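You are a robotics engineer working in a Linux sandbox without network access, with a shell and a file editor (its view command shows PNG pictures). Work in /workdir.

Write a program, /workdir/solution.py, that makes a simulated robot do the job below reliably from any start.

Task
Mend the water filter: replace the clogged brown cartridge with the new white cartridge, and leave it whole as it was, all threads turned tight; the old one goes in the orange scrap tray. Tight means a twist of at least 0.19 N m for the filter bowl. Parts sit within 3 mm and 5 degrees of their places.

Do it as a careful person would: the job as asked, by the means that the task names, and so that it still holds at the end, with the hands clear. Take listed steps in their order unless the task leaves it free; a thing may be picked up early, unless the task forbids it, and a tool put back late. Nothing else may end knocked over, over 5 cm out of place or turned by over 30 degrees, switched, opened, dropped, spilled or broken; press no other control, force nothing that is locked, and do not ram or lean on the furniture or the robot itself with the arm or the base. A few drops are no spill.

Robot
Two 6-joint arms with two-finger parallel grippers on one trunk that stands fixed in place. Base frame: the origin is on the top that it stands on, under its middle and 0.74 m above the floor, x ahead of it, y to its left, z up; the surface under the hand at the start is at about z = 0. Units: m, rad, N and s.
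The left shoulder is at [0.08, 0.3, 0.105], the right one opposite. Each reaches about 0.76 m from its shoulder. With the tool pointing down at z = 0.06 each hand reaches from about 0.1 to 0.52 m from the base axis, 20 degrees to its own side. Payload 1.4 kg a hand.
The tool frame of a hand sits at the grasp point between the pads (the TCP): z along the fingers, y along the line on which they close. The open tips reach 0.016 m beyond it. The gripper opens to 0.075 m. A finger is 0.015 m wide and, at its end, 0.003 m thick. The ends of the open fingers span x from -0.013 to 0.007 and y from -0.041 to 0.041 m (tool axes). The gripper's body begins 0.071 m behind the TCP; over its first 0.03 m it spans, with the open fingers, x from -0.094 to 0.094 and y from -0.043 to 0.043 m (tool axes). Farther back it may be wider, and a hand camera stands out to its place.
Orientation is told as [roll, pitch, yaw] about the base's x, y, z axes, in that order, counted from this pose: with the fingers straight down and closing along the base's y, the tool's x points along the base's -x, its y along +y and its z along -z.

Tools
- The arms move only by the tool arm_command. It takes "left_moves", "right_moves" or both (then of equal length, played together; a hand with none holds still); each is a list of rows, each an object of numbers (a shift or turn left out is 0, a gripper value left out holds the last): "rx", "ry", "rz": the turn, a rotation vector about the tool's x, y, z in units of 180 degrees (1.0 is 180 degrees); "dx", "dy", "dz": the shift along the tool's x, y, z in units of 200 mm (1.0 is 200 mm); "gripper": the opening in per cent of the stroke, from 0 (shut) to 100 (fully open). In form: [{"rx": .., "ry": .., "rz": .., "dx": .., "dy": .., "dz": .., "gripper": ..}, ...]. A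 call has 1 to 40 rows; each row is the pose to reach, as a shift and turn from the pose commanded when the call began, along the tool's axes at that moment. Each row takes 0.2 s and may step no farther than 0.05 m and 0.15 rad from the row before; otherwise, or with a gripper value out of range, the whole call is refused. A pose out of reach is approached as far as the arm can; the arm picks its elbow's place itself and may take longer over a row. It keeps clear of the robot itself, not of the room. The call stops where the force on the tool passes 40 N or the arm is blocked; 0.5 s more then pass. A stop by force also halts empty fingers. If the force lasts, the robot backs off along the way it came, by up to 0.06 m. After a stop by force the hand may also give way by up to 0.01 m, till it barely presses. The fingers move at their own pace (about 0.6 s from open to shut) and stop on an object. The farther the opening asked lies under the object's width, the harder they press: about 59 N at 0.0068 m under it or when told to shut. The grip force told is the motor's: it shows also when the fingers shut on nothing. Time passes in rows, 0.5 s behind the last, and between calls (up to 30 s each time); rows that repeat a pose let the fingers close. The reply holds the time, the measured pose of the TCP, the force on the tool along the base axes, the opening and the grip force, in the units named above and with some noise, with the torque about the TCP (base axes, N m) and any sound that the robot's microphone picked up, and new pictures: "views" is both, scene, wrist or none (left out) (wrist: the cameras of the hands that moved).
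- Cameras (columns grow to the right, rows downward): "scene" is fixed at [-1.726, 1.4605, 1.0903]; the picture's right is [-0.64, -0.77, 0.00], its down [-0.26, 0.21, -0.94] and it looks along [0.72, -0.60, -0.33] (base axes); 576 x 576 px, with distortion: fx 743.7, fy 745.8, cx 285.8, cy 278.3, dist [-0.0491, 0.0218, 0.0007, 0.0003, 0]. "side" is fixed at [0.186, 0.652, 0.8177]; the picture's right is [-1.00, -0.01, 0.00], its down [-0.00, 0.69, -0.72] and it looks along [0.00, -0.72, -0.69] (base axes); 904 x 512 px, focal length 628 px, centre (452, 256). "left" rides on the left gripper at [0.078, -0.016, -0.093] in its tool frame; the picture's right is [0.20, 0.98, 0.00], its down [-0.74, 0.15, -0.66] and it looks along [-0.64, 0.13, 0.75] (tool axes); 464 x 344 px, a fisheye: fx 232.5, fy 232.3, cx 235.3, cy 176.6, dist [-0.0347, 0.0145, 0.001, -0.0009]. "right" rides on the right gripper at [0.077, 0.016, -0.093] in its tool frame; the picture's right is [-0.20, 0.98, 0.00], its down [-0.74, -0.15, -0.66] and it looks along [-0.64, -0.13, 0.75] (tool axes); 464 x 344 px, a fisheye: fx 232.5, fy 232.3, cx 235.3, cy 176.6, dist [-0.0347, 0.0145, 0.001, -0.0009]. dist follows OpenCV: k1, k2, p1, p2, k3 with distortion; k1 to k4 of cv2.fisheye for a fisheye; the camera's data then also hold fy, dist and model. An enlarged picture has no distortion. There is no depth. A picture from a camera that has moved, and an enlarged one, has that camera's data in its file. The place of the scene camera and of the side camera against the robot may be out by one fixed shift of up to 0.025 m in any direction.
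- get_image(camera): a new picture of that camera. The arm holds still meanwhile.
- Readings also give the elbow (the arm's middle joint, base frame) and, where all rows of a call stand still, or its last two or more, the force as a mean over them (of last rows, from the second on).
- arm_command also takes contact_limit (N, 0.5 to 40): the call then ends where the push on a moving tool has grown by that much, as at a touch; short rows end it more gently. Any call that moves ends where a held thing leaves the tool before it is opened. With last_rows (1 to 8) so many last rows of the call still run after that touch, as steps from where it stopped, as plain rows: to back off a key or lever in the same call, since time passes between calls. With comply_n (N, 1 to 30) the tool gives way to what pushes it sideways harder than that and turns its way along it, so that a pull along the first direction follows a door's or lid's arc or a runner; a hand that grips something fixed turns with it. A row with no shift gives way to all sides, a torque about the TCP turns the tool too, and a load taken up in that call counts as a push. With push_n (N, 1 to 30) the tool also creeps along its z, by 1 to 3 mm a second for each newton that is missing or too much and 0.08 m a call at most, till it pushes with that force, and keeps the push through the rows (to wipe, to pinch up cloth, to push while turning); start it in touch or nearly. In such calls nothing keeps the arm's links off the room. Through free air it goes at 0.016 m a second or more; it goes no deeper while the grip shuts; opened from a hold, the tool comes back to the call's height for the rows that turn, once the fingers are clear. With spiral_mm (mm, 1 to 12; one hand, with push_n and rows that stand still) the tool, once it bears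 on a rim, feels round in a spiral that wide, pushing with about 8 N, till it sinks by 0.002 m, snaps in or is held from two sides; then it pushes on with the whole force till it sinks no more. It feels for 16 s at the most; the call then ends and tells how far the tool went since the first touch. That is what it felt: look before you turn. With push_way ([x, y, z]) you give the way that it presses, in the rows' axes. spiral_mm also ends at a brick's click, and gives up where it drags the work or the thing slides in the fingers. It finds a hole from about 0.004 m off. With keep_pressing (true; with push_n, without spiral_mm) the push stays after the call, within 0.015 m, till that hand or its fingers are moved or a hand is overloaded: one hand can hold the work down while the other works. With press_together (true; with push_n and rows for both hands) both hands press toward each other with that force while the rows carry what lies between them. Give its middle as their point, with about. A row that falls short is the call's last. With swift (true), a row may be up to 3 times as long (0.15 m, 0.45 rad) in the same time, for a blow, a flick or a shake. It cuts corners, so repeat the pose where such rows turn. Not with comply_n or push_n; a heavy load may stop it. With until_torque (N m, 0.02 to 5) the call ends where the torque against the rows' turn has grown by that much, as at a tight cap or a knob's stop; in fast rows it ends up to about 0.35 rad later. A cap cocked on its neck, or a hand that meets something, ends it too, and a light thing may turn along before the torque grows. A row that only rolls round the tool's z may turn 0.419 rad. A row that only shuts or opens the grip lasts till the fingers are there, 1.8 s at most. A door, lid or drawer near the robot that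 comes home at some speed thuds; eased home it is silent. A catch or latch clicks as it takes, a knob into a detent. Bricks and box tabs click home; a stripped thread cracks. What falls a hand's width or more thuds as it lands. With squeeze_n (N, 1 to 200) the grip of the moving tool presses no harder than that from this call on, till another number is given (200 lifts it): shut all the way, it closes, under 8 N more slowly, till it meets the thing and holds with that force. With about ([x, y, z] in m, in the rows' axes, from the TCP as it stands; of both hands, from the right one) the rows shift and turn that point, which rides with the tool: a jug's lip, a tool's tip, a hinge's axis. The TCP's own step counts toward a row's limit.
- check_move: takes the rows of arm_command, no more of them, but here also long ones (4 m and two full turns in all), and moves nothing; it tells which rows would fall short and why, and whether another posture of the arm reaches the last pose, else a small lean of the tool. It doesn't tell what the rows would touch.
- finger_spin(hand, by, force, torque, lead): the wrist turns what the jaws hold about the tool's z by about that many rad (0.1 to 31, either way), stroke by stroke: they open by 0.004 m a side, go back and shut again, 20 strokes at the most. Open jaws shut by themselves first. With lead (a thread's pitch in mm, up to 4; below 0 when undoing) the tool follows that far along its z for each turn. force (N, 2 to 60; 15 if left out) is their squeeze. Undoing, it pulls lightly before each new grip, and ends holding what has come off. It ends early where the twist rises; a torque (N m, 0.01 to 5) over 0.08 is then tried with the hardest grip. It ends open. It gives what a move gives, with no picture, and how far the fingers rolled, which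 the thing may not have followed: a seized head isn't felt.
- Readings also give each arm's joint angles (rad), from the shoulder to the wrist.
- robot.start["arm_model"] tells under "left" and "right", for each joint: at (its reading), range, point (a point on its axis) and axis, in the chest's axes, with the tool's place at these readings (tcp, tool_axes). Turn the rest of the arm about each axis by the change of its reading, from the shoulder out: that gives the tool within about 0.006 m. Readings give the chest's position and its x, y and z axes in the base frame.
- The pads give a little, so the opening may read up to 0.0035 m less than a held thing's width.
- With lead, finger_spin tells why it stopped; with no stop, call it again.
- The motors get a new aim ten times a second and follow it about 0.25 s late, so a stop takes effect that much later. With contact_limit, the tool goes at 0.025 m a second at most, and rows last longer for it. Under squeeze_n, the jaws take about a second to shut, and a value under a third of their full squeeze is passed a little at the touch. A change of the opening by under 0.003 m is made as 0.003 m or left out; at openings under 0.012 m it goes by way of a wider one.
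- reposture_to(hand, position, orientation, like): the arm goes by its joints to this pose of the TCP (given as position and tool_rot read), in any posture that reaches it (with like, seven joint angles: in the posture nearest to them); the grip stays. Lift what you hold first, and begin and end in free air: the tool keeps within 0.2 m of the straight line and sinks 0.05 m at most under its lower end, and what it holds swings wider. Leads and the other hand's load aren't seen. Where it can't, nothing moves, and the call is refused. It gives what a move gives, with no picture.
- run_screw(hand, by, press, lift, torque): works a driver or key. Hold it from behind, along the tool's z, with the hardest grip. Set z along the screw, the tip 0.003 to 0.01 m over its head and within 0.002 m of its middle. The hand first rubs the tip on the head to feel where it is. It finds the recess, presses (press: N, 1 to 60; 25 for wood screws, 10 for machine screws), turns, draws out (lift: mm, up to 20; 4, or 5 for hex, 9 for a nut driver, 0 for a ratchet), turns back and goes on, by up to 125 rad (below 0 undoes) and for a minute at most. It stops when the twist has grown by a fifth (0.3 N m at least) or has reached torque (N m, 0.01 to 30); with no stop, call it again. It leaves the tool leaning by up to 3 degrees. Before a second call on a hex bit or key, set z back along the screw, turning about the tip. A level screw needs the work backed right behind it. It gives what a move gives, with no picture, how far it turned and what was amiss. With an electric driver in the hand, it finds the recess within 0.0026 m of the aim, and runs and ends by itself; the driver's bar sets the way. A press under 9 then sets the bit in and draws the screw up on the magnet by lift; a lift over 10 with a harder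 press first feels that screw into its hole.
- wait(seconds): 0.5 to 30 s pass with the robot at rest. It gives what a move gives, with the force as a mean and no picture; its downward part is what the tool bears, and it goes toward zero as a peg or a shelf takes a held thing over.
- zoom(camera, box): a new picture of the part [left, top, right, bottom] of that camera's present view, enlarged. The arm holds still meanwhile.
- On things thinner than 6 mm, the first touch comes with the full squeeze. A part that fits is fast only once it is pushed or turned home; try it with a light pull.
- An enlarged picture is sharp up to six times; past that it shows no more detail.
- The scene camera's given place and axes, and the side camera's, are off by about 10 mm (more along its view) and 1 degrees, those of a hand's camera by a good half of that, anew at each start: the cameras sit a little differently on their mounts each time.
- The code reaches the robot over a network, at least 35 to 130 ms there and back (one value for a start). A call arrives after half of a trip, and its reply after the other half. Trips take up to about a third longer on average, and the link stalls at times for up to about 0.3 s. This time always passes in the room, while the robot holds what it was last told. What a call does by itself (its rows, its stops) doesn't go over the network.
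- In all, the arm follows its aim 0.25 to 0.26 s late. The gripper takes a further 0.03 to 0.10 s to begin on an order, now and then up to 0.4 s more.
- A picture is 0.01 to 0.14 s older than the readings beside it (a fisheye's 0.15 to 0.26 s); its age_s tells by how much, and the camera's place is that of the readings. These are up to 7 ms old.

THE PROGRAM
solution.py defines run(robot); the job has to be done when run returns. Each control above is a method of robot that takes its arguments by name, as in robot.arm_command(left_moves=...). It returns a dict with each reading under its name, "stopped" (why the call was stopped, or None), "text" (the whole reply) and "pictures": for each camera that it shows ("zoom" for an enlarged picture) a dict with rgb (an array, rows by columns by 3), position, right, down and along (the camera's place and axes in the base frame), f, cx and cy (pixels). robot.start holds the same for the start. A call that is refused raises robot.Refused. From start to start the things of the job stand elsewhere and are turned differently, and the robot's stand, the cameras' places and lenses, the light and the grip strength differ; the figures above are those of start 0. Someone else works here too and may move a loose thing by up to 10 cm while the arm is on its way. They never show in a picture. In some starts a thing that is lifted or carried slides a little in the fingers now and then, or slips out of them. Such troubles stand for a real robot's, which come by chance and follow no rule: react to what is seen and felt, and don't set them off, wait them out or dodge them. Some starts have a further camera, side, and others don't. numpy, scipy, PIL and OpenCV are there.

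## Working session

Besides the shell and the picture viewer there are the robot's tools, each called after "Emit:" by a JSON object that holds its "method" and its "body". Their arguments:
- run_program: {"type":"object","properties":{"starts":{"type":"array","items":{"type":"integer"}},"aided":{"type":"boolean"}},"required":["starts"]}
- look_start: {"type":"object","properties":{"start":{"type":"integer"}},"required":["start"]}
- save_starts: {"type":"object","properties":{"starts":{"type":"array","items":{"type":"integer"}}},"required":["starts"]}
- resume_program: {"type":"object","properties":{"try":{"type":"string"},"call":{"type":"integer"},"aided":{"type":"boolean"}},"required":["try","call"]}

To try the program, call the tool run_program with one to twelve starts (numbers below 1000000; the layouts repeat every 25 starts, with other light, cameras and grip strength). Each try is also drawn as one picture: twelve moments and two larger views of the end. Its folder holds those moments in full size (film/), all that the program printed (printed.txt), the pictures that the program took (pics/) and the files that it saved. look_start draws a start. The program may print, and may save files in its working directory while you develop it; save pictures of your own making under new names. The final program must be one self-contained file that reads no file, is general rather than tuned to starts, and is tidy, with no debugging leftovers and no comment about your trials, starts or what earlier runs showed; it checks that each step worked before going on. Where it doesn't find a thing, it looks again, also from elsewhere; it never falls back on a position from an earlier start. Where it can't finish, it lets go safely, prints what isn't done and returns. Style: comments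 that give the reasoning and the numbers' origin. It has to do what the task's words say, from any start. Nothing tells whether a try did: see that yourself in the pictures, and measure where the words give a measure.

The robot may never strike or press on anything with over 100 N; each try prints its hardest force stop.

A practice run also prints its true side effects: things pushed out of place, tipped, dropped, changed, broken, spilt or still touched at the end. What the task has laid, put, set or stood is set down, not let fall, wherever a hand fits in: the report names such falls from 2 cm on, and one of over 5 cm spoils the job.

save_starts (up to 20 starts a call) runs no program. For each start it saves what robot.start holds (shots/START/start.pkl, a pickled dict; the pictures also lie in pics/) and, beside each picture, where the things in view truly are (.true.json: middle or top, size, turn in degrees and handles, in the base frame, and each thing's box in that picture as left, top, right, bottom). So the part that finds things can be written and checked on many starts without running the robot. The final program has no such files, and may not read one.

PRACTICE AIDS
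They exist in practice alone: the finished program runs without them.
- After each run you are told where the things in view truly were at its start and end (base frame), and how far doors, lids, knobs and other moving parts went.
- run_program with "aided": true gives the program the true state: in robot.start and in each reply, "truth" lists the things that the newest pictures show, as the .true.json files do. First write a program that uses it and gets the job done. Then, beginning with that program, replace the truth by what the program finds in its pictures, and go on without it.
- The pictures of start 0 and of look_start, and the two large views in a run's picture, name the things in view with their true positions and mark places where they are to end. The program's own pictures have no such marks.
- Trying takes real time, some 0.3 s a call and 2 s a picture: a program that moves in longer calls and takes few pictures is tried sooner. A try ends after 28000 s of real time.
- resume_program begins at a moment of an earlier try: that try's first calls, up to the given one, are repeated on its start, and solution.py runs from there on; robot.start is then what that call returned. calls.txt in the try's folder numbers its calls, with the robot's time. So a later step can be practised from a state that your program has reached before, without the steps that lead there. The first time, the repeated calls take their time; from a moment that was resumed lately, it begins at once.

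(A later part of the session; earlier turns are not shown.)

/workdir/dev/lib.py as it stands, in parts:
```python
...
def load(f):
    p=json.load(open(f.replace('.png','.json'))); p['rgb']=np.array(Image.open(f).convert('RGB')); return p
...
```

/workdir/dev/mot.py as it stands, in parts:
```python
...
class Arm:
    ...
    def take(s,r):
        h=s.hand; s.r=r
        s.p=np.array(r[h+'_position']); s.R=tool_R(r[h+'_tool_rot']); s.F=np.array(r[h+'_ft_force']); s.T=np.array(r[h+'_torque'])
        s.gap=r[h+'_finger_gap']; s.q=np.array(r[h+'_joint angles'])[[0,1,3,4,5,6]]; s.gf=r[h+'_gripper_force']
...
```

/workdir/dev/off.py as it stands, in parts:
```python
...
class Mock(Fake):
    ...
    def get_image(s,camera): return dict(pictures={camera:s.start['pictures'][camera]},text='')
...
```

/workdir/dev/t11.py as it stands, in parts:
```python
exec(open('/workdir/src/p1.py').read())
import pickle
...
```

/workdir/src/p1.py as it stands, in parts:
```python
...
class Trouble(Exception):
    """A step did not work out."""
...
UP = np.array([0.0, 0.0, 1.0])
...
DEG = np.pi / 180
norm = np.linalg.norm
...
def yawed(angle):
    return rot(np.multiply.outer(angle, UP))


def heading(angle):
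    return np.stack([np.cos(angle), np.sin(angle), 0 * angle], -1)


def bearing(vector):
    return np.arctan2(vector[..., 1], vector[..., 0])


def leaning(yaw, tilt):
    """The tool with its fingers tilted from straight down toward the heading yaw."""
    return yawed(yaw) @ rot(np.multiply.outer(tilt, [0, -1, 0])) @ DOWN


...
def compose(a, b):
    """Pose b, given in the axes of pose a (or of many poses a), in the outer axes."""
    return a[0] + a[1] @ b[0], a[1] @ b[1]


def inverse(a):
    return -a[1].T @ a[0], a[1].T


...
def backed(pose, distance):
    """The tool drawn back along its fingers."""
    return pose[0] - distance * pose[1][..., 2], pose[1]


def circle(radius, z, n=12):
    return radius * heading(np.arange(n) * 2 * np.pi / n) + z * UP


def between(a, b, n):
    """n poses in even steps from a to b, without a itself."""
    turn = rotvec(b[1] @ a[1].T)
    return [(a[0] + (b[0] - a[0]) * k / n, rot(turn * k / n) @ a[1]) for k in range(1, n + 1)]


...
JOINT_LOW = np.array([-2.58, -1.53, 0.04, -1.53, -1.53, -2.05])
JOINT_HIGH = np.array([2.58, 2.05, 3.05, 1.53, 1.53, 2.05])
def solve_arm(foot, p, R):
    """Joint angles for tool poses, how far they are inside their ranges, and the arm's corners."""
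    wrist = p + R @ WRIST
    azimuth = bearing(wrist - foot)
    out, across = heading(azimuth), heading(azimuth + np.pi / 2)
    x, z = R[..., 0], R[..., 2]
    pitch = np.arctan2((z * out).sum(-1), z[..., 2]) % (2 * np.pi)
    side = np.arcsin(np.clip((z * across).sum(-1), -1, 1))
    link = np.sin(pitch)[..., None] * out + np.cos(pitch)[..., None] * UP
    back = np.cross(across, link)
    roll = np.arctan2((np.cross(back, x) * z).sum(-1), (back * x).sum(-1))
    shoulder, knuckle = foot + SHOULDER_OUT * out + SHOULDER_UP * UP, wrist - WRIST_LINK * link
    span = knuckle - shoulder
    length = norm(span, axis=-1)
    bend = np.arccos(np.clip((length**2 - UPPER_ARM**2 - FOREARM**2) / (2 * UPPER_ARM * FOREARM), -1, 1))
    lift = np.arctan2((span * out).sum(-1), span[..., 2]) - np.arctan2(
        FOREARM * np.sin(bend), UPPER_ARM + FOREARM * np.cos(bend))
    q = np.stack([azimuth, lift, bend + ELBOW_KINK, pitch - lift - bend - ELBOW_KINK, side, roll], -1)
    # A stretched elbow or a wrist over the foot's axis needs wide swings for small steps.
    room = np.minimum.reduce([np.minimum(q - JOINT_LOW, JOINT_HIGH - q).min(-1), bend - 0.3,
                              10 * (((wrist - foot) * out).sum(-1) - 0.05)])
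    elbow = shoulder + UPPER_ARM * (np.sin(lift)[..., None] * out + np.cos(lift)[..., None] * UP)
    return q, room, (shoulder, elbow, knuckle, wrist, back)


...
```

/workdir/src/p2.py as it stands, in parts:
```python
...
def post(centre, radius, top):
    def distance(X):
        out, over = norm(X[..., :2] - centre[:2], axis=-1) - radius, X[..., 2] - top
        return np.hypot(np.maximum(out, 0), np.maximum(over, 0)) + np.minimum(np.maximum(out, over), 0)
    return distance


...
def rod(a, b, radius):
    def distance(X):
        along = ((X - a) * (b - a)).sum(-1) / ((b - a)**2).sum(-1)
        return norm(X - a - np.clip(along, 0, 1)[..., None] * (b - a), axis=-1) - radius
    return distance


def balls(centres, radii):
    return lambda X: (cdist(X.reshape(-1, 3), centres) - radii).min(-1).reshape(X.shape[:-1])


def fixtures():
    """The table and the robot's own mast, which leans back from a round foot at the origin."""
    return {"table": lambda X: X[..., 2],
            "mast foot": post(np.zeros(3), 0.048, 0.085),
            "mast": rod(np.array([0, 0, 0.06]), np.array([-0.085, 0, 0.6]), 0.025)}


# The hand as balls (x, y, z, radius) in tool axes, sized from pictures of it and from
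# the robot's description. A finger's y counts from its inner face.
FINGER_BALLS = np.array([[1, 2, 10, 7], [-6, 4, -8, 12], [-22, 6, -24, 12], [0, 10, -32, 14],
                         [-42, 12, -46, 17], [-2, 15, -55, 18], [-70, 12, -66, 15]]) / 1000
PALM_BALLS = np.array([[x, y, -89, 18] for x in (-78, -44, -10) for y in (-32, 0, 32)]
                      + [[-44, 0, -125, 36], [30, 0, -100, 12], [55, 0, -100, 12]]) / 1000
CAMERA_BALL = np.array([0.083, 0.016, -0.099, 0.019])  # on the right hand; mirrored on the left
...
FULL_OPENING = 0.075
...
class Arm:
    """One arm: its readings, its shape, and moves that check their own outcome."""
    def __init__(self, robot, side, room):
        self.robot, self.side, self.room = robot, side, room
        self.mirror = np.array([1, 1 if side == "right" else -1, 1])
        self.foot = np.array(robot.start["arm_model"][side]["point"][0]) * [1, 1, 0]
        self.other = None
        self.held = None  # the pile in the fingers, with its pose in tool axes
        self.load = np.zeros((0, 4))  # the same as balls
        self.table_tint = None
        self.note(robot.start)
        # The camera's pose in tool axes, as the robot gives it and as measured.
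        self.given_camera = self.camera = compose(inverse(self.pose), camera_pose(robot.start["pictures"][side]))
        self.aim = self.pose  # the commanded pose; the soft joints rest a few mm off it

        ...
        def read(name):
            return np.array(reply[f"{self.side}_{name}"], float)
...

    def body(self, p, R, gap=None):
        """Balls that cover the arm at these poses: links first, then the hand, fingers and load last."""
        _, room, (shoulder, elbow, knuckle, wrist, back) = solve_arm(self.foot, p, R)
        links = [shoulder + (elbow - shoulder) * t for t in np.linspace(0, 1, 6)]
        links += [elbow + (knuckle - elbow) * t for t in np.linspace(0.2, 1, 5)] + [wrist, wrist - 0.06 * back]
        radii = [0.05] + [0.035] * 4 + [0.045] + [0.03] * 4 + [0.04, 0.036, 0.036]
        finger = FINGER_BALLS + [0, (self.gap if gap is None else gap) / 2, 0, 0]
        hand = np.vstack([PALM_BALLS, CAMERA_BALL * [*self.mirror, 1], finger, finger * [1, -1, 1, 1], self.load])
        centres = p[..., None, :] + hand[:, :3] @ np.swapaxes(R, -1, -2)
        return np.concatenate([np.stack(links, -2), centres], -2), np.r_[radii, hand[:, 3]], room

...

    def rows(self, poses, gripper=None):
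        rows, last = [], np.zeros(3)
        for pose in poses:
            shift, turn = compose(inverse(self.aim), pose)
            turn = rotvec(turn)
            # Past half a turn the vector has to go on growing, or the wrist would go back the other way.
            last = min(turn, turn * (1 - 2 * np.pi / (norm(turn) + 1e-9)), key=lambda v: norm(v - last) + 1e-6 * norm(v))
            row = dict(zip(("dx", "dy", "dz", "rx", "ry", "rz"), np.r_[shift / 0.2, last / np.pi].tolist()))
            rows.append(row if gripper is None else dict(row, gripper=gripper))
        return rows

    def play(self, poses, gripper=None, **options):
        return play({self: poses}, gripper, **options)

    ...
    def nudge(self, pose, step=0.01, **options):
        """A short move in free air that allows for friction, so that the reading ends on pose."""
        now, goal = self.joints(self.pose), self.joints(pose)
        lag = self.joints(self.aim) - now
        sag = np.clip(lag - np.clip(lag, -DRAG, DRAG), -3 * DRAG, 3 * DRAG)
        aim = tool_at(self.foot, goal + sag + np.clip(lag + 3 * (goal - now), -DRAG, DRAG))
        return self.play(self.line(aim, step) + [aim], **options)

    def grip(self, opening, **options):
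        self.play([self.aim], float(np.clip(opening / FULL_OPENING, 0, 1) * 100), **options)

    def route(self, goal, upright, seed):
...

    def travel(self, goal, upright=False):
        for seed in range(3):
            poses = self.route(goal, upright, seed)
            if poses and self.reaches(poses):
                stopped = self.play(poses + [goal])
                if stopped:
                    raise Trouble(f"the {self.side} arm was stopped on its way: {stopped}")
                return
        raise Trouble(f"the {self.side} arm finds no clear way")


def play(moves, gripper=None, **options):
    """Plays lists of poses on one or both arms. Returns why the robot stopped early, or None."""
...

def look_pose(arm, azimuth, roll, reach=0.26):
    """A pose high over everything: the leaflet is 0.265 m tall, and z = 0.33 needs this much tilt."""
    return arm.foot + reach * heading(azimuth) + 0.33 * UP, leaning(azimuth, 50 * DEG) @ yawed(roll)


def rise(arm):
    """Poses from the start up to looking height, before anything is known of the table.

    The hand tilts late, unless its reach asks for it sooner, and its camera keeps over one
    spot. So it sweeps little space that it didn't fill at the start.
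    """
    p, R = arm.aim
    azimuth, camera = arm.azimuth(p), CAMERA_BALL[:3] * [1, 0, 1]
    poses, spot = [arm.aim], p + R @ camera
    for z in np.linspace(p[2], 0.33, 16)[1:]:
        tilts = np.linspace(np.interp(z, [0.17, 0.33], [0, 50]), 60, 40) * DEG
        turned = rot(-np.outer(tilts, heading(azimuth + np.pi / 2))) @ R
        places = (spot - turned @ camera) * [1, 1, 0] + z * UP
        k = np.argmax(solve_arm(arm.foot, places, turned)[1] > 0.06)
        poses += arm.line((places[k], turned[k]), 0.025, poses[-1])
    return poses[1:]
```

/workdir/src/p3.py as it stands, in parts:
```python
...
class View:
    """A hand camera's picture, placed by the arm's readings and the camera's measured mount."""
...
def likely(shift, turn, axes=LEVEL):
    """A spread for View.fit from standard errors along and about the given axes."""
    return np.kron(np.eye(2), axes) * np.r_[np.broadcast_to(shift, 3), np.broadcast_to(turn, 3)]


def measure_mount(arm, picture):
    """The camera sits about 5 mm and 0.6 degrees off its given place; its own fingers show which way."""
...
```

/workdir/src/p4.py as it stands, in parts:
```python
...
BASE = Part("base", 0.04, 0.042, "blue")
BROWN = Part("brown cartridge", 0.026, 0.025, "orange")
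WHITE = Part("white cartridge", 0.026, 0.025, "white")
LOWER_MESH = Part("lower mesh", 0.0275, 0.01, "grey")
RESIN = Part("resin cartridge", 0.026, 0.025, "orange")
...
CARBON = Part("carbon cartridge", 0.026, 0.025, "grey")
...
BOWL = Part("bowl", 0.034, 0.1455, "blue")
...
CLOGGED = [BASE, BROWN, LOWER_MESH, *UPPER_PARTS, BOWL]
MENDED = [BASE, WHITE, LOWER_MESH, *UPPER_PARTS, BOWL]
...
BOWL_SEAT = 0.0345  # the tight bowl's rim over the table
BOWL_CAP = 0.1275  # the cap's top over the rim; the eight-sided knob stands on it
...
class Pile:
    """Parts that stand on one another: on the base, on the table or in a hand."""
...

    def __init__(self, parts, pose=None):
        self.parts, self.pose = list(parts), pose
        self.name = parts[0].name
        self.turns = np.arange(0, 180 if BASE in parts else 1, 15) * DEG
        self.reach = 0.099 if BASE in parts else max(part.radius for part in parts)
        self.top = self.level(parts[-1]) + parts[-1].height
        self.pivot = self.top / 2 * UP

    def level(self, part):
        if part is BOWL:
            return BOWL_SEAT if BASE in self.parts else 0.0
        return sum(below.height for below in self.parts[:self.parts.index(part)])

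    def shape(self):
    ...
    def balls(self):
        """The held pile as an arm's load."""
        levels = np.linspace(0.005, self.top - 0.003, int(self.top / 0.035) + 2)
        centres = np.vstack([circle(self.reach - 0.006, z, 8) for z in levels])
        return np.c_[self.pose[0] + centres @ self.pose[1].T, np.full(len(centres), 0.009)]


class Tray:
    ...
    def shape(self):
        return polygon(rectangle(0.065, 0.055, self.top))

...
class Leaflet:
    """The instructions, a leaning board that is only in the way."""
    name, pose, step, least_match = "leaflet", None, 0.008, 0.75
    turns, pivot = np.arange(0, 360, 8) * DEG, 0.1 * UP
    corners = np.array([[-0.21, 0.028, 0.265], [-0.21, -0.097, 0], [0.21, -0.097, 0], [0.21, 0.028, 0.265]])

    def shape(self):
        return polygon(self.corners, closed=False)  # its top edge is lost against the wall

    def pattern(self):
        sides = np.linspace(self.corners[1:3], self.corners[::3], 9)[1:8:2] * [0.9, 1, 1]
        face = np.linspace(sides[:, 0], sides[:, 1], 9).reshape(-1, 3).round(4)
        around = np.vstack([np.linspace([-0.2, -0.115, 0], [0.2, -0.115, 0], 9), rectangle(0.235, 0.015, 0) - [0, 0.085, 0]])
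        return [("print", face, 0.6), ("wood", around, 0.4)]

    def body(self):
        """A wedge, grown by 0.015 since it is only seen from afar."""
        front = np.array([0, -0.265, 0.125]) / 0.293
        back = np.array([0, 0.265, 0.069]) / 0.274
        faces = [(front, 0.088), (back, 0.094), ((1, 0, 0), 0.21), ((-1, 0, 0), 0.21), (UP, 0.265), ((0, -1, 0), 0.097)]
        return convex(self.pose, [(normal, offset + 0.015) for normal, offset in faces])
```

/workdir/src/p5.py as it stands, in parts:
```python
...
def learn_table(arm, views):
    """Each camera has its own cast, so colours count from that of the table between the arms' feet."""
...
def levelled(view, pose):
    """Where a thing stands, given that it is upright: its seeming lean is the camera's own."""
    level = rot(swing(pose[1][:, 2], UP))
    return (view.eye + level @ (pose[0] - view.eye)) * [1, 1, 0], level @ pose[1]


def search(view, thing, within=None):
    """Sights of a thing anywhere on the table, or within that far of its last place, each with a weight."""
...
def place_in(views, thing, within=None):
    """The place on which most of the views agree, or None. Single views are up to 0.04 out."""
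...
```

```bash
cd /workdir && python - <<'EOF'
s=open('src/p1.py').read()
s=s.replace("np.minimum(q - JOINT_LOW, JOINT_HIGH - q).min(-1), bend - 0.3,","np.minimum(q - JOINT_LOW, JOINT_HIGH - q).min(-1), 5 * (0.515 - length),")
open('src/p1.py','w').write(s)
s=open('src/p2.py').read()
a=s.index("    def body(self"); b=s.index("    def rows(self")
s=s[:a]+'''    def body(self, p, R, opening=None):
        """Balls that cover the arm at these poses: 13 for the links, then palm, fingers and load.

        With an opening, the hand is taken to be empty and that far open.
        """
        _, room, (shoulder, elbow, knuckle, wrist, back) = solve_arm(self.foot, p, R)
        links = [shoulder + (elbow - shoulder) * t for t in np.linspace(0, 1, 6)]
        links += [elbow + (knuckle - elbow) * t for t in np.linspace(0.2, 1, 5)] + [wrist, wrist - 0.06 * back]
        radii = [0.05] + [0.035] * 4 + [0.045] + [0.03] * 4 + [0.04, 0.036, 0.036]
        finger = FINGER_BALLS + [0, (opening or self.gap) / 2, 0, 0]
        hand = np.vstack([PALM_BALLS, CAMERA_BALL * [*self.mirror, 1], finger, finger * [1, -1, 1, 1]]
                         + ([self.held.balls()] if self.held and not opening else []))
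        centres = p[..., None, :] + hand[:, :3] @ np.swapaxes(R, -1, -2)
        return np.concatenate([np.stack(links, -2), centres], -2), np.r_[radii, hand[:, 3]], room

    def clearance(self, p, R, target=None, opening=None):
        """Least distance from anything at each pose; the end of a joint's range counts as near.

        With a target, the poses are those of some later work on it: the hand may meet
        it, the fingers may come near the table, and the other arm will be at rest.
        """
        centres, radii, room = self.body(p, R, opening)
        hand, fingers = 13, 14 + len(PALM_BALLS)
        other = self.other.body(*self.other.rest, FULL_OPENING) if target else self.other.body(*self.other.pose)
        obstacles = {**self.room, "arm": balls(*other[:2]), "its foot": post(self.other.foot, 0.05, 0.1)}
        least = 0.5 * (room - 0.03)
        for key, distance in obstacles.items():
            part = slice(1, hand if key is target else fingers if target and key == "table" else None)
            least = np.minimum(least, (distance(centres[..., part, :]) - radii[part]).min(-1))
        for own in (post(self.foot, 0.05, 0.14), rod(centres[..., :1, :], centres[..., 5:6, :], 0.036)):
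            least = np.minimum(least, (own(centres[..., hand:, :]) - radii[hand:]).min(-1))
        return least

    def look_pose(self, inward, roll, reach=0.26):
        """A pose high over everything: the leaflet is 0.265 m tall, and z = 0.33 needs this much tilt."""
        azimuth, roll = np.array([inward, roll]) * self.mirror[1] * DEG
        return self.foot + reach * heading(azimuth) + 0.33 * UP, leaning(azimuth, 52 * DEG) @ yawed(roll)

'''+s[b:]
s=s.replace('''        self.load = np.zeros((0, 4))  # the same as balls
''','''        self.hold = self.stance = None  # how it was taken, and how the tool was read to lean then
        self.rest = self.look_pose(-55, 0)
''')
a=s.index("def look_pose(arm"); b=s.index("def rise(")
s=s[:a]+s[b:]
s=s.replace('''    def grip(self, opening, **options):
        self.play([self.aim], float(np.clip(opening / FULL_OPENING, 0, 1) * 100), **options)
''','''    def glide(self, pose, step=0.01, **options):
        """Like nudge, where a stop means that something is in the way."""
        stopped = self.nudge(pose, step, **options)
        if stopped:
            raise Trouble(f"the {self.side} hand was stopped: {stopped}")

    def grip(self, opening, squeeze=200):
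        self.play([self.aim], float(np.clip(opening / FULL_OPENING, 0, 1) * 100), squeeze_n=squeeze)
''')
s=s.replace('''    def travel(self, goal, upright=False):
        for seed in range(3):''','''    def travel(self, goal):
        upright = bool(self.held) and CARBON in self.held.parts  # it stands loose on the mesh below it
        for seed in range(3):''')
open('src/p2.py','w').write(s)
s=open('src/p4.py').read()
a=s.index("    def __init__(self, parts, pose=None)"); b=s.index("    def level(self")
s=s[:a]+'''    def __init__(self, parts, pose=None):
        self.parts, self.pose = list(parts), pose

    name = property(lambda self: "filter" if BASE in self.parts else self.parts[0].name)
    turns = property(lambda self: np.arange(0, 180 if BASE in self.parts else 1, 15) * DEG)
    reach = property(lambda self: 0.085 if BASE in self.parts else max(part.radius for part in self.parts))
    top = property(lambda self: self.level(self.parts[-1]) + self.parts[-1].height)
    pivot = property(lambda self: self.top / 2 * UP)

'''+s[b:]
s=s.replace('''        """The held pile as an arm's load."""''','''        """The pile as an arm's load."""''')
s=s.replace('''    turns, pivot = np.arange(0, 360, 8) * DEG, 0.1 * UP''','''    turns, pivot, reach = np.arange(0, 360, 8) * DEG, 0.1 * UP, 0.09''')
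open('src/p4.py','w').write(s)
EOF
cat > src/p6.py <<'EOF'


# ---------------------------------------------------------------- planning

# A hold: how high over the underside of what is lifted the fingers pinch it, and how far they tilt.
Hold = namedtuple("Hold", "height tilt")
PINCH = np.array([0.0015, 0, 0.01])  # the point between the pads that goes on a part's axis, 0.007 from the tips
AMPLE, ENOUGH = 0.035, 0.01  # clearances
HANDS = "the two hands"  # where the brown cartridge and its mesh go to be parted


def grasp(hold, yaw):
    """The tool's pose from the middle of the underside of what it holds."""
    R = leaning(yaw, hold.tilt)
    return hold.height * UP - R @ PINCH, R


def holds(parts):
    """Ways to take these parts, the best first. A tilt lets the camera see under them."""
    if parts[0] is BOWL:  # high enough for the knob to clear the palm, low enough to reach over the stack
        height, tilts = 0.078, (30, 37, 24)
    elif parts[-1] is LOWER_MESH:  # with the tips off the cartridge, which has to come off or go on
        height, tilts = Pile(parts).level(LOWER_MESH) + 0.008, (0, 20, 35)
    elif len(parts) > 1:  # the pads bear on the wider mesh over the lowest cartridge
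        height, tilts = Pile(parts).level(RESIN if RESIN in parts else parts[0]) + 0.016, (30, 15, 42, 0)
    else:
        height, tilts = 0.012, (25, 10, 0, 36)
    return [Hold(height, tilt * DEG) for tilt in tilts]


def stand_off(parts, hold):
    """How far the hand draws back until its tips are 0.025 over the parts or beside them."""
    return min(0.06 / max(np.sin(hold.tilt), 0.01), (Pile(parts).top - hold.height + 0.039) / np.cos(hold.tilt))


def lift_of(parts, pile):
    """How far parts rise to come clear of a pile: the bowl has to pass the strainer's spigot at 0.155."""
    return 0.145 if parts[0] is BOWL and BASE in getattr(pile, "parts", ()) else 0.045


def openings(arm, target, bottom, hold, back, lift):
    """The yaws round a place, 9 degrees apart, and how clear the hand is at each as it comes, lifts and goes."""
    turns = np.arange(-126, 127, 9) * DEG
    p, R = grasp(hold, arm.azimuth(bottom) + turns)
    places = bottom + np.stack([p, backed((p, R), back / 2)[0], backed((p, R), back)[0], p + lift / 2 * UP, p + lift * UP])
    clear = arm.clearance(places, np.broadcast_to(R, places.shape + (3,)), target, FULL_OPENING).min(0)
    return arm.azimuth(bottom) + turns, np.minimum(clear, AMPLE) - 0.002 * abs(turns)


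def access(arm, target, bottom, parts, hold):
    """The clearance and the yaw with which an arm can best take or leave parts whose underside is at bottom."""
    yaws, clear = openings(arm, target, bottom, hold, stand_off(parts, hold), lift_of(parts, target))
    return clear.max(), yaws[clear.argmax()]


def seat_on(target, parts):
    """Where the underside of parts comes to lie on a pile or in the tray."""
    height = target.floor if isinstance(target, Tray) else Pile(target.parts + parts).level(parts[0])
    return target.pose[0] + height * UP


def ratchet(arms, pile):
    """The arm, hold and yaws for the widest clear strokes on the knob, in whole flats of 45 degrees."""
    choices = []
    for arm, tilt in itertools.product(arms, (36, 42, 30, 48)):
        hold = Hold(BOWL_CAP + 0.0105, tilt * DEG)
        yaws, clear = openings(arm, pile, pile.pose[0] + (BOWL_SEAT + 0.003) * UP, hold, 0.045, 0.015)
        for flats in (1, 2, 3):
            for first in range(len(yaws) - 5 * flats):
                least = clear[first:first + 5 * flats + 1].min()
                choices.append((least + 0.005 * flats * (least > ENOUGH), arm, hold, yaws[first], flats * 45 * DEG))
    score, *choice = max(choices, key=lambda c: c[0])
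    if score < ENOUGH:
        raise Trouble("neither hand can turn the knob")
    return choice


def meeting(arm):
    """Where an arm best holds the mesh level for the other to pull straight at the cartridge."""
    grid = np.array(list(itertools.product(np.arange(0.12, 0.3, 0.04), (0, -0.05, 0.05), (0.25, 0.3, 0.35), (0, -20, 20))))
    yaws = bearing(arm.other.foot - arm.foot) + grid[:, 3] * DEG
    clear = AMPLE * 2
    for hand, yaw in ((arm, yaws), (arm.other, yaws + np.pi)):
        for back in (0.02, 0.07, 0.12):
            pose = backed((grid[:, :3], leaning(yaw, 90 * DEG)), back)
            clear = np.minimum(clear, hand.clearance(*pose, HANDS, FULL_OPENING))
    k = np.argmax(clear - 0.02 * norm(grid[:, :3] - [0.18, 0, 0.28], axis=1) - 1e-4 * abs(grid[:, 3]))
    return backed((grid[k, :3], leaning(yaws[k], 90 * DEG)), 0.02), leaning(yaws[k] + np.pi, 90 * DEG)
EOF
cat > src/p7.py <<'EOF'


# ----------------------------------------------------------------- the job

class Moved(Trouble):
    """A thing isn't where the plan had it, so the plan is made anew."""


# Where each hand looks from: (turn of the arm toward the middle, roll of the hand, reach).
FIRST_LOOKS = [(0, 100), (55, 100), (55, -100), (0, -100), (-55, -100), (-55, 100)]
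FURTHER_LOOKS = [(-28, 70, 0.32), (28, 70, 0.32), (80, 40), (80, -100), (28, -70, 0.32), (-28, -70, 0.32), (-85, 0)]


class Job:
    """Keeps track of where every part is, and picks each step from that. So a failed step can be taken up again."""

    def __init__(self, robot):
        self.robot, self.room = robot, fixtures()
        self.arms = [Arm(robot, side, self.room) for side in ("left", "right")]
        self.arms[0].other, self.arms[1].other = self.arms[::-1]
        self.filter, self.tray, self.leaflet = Pile(CLOGGED), Tray(), Leaflet()
        self.piles = [self.filter, Pile([WHITE])]  # all that stands; a held pile is with its arm
        self.screwed = True  # whether the bowl is screwed down
        self.thread = None  # how far it had to be turned to come off
        self.shunned = []  # places on the table that proved not to be free

    # ------------------------------------------------------------ seeing

    def place(self, thing, pose):
        thing.pose = pose
        self.room[thing] = thing.body()

    def pile_of(self, part):
        return next((pile for pile in self.piles if part in pile.parts), None)

    def look(self, arm, at=None):
        view = View(arm, self.robot.get_image(camera=arm.side)["pictures"][arm.side])
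        arm.pose = view.tool
        view.screens = [(pile.shape(), pile.pose) for pile in self.piles if at and pile is not at and pile.pose]
        return view

    def survey(self):
        """Lifts both hands over everything, measures the cameras' mounts and finds the things."""
        unmeasured = [arm for arm in self.arms if not measure_mount(arm, self.robot.start["pictures"][arm.side])]
        if play({arm: rise(arm) for arm in self.arms}):
            raise Trouble("a hand was stopped as it rose")
        feet = np.array([arm.foot[:2] for arm in self.arms])
        self.room["unseen"] = lambda X: np.maximum(X[..., 2] - 0.27, 0.2 - norm(X[..., None, :2] - feet, axis=-1).min(-1))
        views, missing = [], [self.leaflet, self.tray, *self.piles]
        for looks in (FIRST_LOOKS, FURTHER_LOOKS):
            for arm in self.arms:
                for view in self.tour(arm, looks):
                    if arm in unmeasured and measure_mount(arm, view.picture):
                        unmeasured.remove(arm)
                    views.append(view)
                learn_table(arm, [view for view in views if view.arm is arm])
            for thing in missing:
                thing.pose = place_in(views, thing)
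            missing = [thing for thing in missing if not thing.pose]
            if not missing:
                break
        if missing or unmeasured:
            raise Trouble(f"the {missing[0].name} wasn't found" if missing else "a camera doesn't show its fingers")
        del self.room["unseen"]
        for thing in (self.leaflet, self.tray, *self.piles):
            self.place(thing, thing.pose)

    def tour(self, arm, looks):
        for look in looks:
            try:
                arm.travel(arm.look_pose(*look))
            except Blocked:
                continue
            yield self.look(arm)
        self.rest(arm)

    def seek(self, thing):
        """Looks for a thing from high up, with whichever hands are free to roll."""
        for looks, arm in itertools.product((FIRST_LOOKS, FURTHER_LOOKS), self.arms):
            if not arm.held:
                self.rest(arm.other)
                pose = place_in(list(self.tour(arm, looks)), thing, 0.25)
                if pose:
                    return self.place(thing, pose)
        raise Trouble(f"the {thing.name} is nowhere to be seen")

    def find(self, arm, thing):
        """The first close look at a thing: its pose as this arm's readings have it here."""
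        view = self.look(arm, thing)
        if arm.held:
            view.screens.append((arm.held.shape(), compose(view.tool, arm.held.pose)))
        sight = view.fit(thing.shape(), thing.pose, likely([0.012, 0.012, 0.007], [0.05, 0.05, 0.03]), thing.pivot)
        if sight.match < thing.least_match:
            found = search(view, thing, 0.16)
            if not found:
                self.seek(thing)
                raise Moved(f"the {thing.name} wasn't in sight")
            sight = found[0][1]
        planned = thing.pose[0]
        self.place(thing, levelled(view, sight.pose))
        if norm(thing.pose[0] - planned) > 0.025:
            raise Moved(f"the {thing.name} stands {norm(thing.pose[0] - planned):.3f} m from where it was seen")
        return sight.pose

    def follow(self, view, thing, seen):
        """A thing's pose after a short move, in which the readings drift by a few mm."""
        for scale in (1, 3):
            sight = view.fit(thing.shape(), seen, scale * likely(0.003, 0.012), thing.pivot)
            if sight.match > 0.45:
                return sight.pose
        raise Moved(f"the {thing.name} was lost from sight")

    def measure_load(self, view):
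        """Updates how the load sits in the hand, as it may slide. The pads keep it in the middle and square."""
        held, pinch = view.arm.held, inverse(view.arm.held.pose)[0] + PINCH @ view.arm.held.pose[1]
        sights = [view.fit(held.shape(), compose(view.tool, held.pose),
                           likely([slide, 0.0007, slide], [0.015, swivel, 0.015], view.tool[1]), pinch)
                  for slide, swivel in ((0.0015, 0.02), (0.006, 0.12))]
        sight = sights[sights[1].match > sights[0].match + 0.06]
        if sight.match < 0.35:
            raise Trouble(f"the {held.name} can't be made out in the hand")
        held.pose = compose(inverse(view.tool), sight.pose)
        view.screens.append((held.shape(), sight.pose))

    # ---------------------------------------------------------- deciding

    def next_parts(self):
        """What to take next, or None when all is in place."""
        old, new, mesh = self.pile_of(BROWN), self.pile_of(WHITE), self.pile_of(LOWER_MESH)
        first = next((part for part in (BOWL, RESIN) if old and part in old.parts), None)
        if not first and mesh is not new and not any(self.can_press(arm, new.pose[0], new) > ENOUGH for arm in self.pressers()):
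            first = WHITE  # to where the mesh can be pressed on
        first = first or (BROWN if old else LOWER_MESH if mesh is not new else self.wanted())
        return first and self.pile_of(first).parts[self.pile_of(first).parts.index(first):]

    def wanted(self):
        return next((part for part in MENDED if part not in self.filter.parts), None)

    def pressers(self):
        """The arms that may hold the mesh: while the brown cartridge hangs on it, the other has to reach the tray."""
        if BROWN not in (self.pile_of(LOWER_MESH) or self.filter).parts:
            return self.arms
        return [arm for arm in self.arms if self.prospect(arm, [BROWN, LOWER_MESH], Hold(0, 0)) > ENOUGH]

    def can_press(self, arm, place, target):
        return access(arm, target, place + WHITE.height * UP, [LOWER_MESH], holds([LOWER_MESH])[0])[0]

    def destination(self, parts):
        """Where parts belong just now; None means anywhere on the table."""
        if BROWN in parts:
            return self.tray if len(parts) == 1 else HANDS if len(parts) == 2 else None
        if parts == [LOWER_MESH]:
            return self.pile_of(WHITE)
        return self.filter if parts[0] is self.wanted() and parts != [WHITE] and BROWN not in self.filter.parts else None

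    def prospect(self, arm, parts, hold):
        """The clearance with which an arm with this hold can bring parts to where they belong."""
        target = self.destination(parts)
        if hold.tilt and (target is HANDS or parts == [LOWER_MESH]):
            return -1.0  # the soft wrist bears a hard pull or push only along the fingers
        if target is HANDS:
            return max(self.prospect(arm.other, [BROWN], Hold(0.02, tilt * DEG)) for tilt in (0, 15))
        return access(arm, target, seat_on(target, parts), parts, hold)[0] if target else AMPLE

    def free_place(self, arm, parts, hold):
        """A place on the table for parts, out of the way, from which they can go on. Returns it with a yaw."""
        things = [self.tray, self.leaflet, *self.piles]
        # The table's edges aren't known, but it lies under all that stands on it, and between.
        edge = [thing.pose[0] + circle(0.6 * thing.reach, 0) for thing in things]
        edge += [hand.foot + circle(0.05, 0) for hand in self.arms] + [self.leaflet.pose[0] + Leaflet.corners[1:3] @ self.leaflet.pose[1].T]
        faces = ConvexHull(np.vstack(edge)[:, :2]).equations
        places = GRID[::4, ::4].reshape(-1, 3)
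        places = places[(places[:, :2] @ faces[:, :2].T + faces[:, 2]).max(1) < -0.035]
        bodies = [body for key, body in self.room.items() if key != "table"]
        bodies += [post(hand.foot, 0.05, 0.1) for hand in self.arms] + [post(place, 0.03, 0.1) for place in self.shunned]
        space = np.min([body(places + 0.005 * UP) for body in bodies], 0)
        # The filter and the white cartridge need the most space round them.
        busy = cdist(places, [pile.pose[0] for pile in self.piles]).min(1)
        merit = np.minimum(space, 0.1) + 0.5 * np.minimum(busy, 0.22) - 0.02 * norm(places - [0.2, 0, 0], axis=1)
        onward = [(hand, way) for hand in self.arms for way in holds(parts) if self.prospect(hand, parts, way) > ENOUGH]
        choices = []
        for k in np.argsort(-merit):
            clear, yaw = access(arm, "place", places[k], parts, hold) if space[k] > 0.06 else (-1, 0)
            if clear > ENOUGH and parts == [WHITE]:
                clear = min(clear, max(self.can_press(hand, places[k], "place") for hand in self.pressers() or self.arms))
            elif clear > ENOUGH and onward and self.destination(parts):
                clear = min(clear, max(access(hand, "place", places[k], parts, way)[0] for hand, way in onward))
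            choices.append((clear, places[k], yaw))
            if clear > AMPLE - 0.005:
                break
        clear, place, yaw = max(choices, key=lambda choice: choice[0])
        if clear < ENOUGH:
            raise Trouble(f"there is no free place for the {parts[0].name}")
        return place, yaw

    def step(self):
        """Does the next thing. Returns True once the filter is whole and tight."""
        loaded = sorted((arm for arm in self.arms if arm.held), key=lambda arm: BROWN not in arm.held.parts)
        if loaded:
            return self.deliver(loaded[0])
        parts = self.next_parts()
        if not parts:
            self.tighten()
            return True
        return self.unscrew() if self.screwed else self.fetch(parts)

    def fetch(self, parts):
        """Takes parts with an arm that can also deliver them, or else with one that can bring them nearer."""
        pile, choices = self.pile_of(parts[0]), []
        for arm in self.arms:
            for rank, hold in enumerate(holds(parts)):
                clear, yaw = access(arm, pile, pile.pose[0] + pile.level(parts[0]) * UP, parts, hold)
                if clear > 0:
                    both = min(clear, self.prospect(arm, parts, hold))
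                    choices.append(((both > ENOUGH, (both if both > ENOUGH else clear) - 0.002 * rank), arm, hold, yaw))
        if not choices:
            raise Trouble(f"neither hand gets at the {parts[0].name}")
        self.take(pile, parts, *max(choices, key=lambda choice: choice[0])[1:])

    def deliver(self, arm):
        parts, hold = arm.held.parts, arm.hold
        target = self.destination(parts)
        if not target or self.prospect(arm, parts, hold) < ENOUGH / 2:
            return self.set_aside(arm)
        if target is HANDS:
            return self.pull_apart(arm)
        yaw = access(arm, target, seat_on(target, parts), parts, hold)[1]
        return self.scrap(arm, yaw) if target is self.tray else self.stack(arm, target, yaw)
EOF
```

```text
(no output)
```

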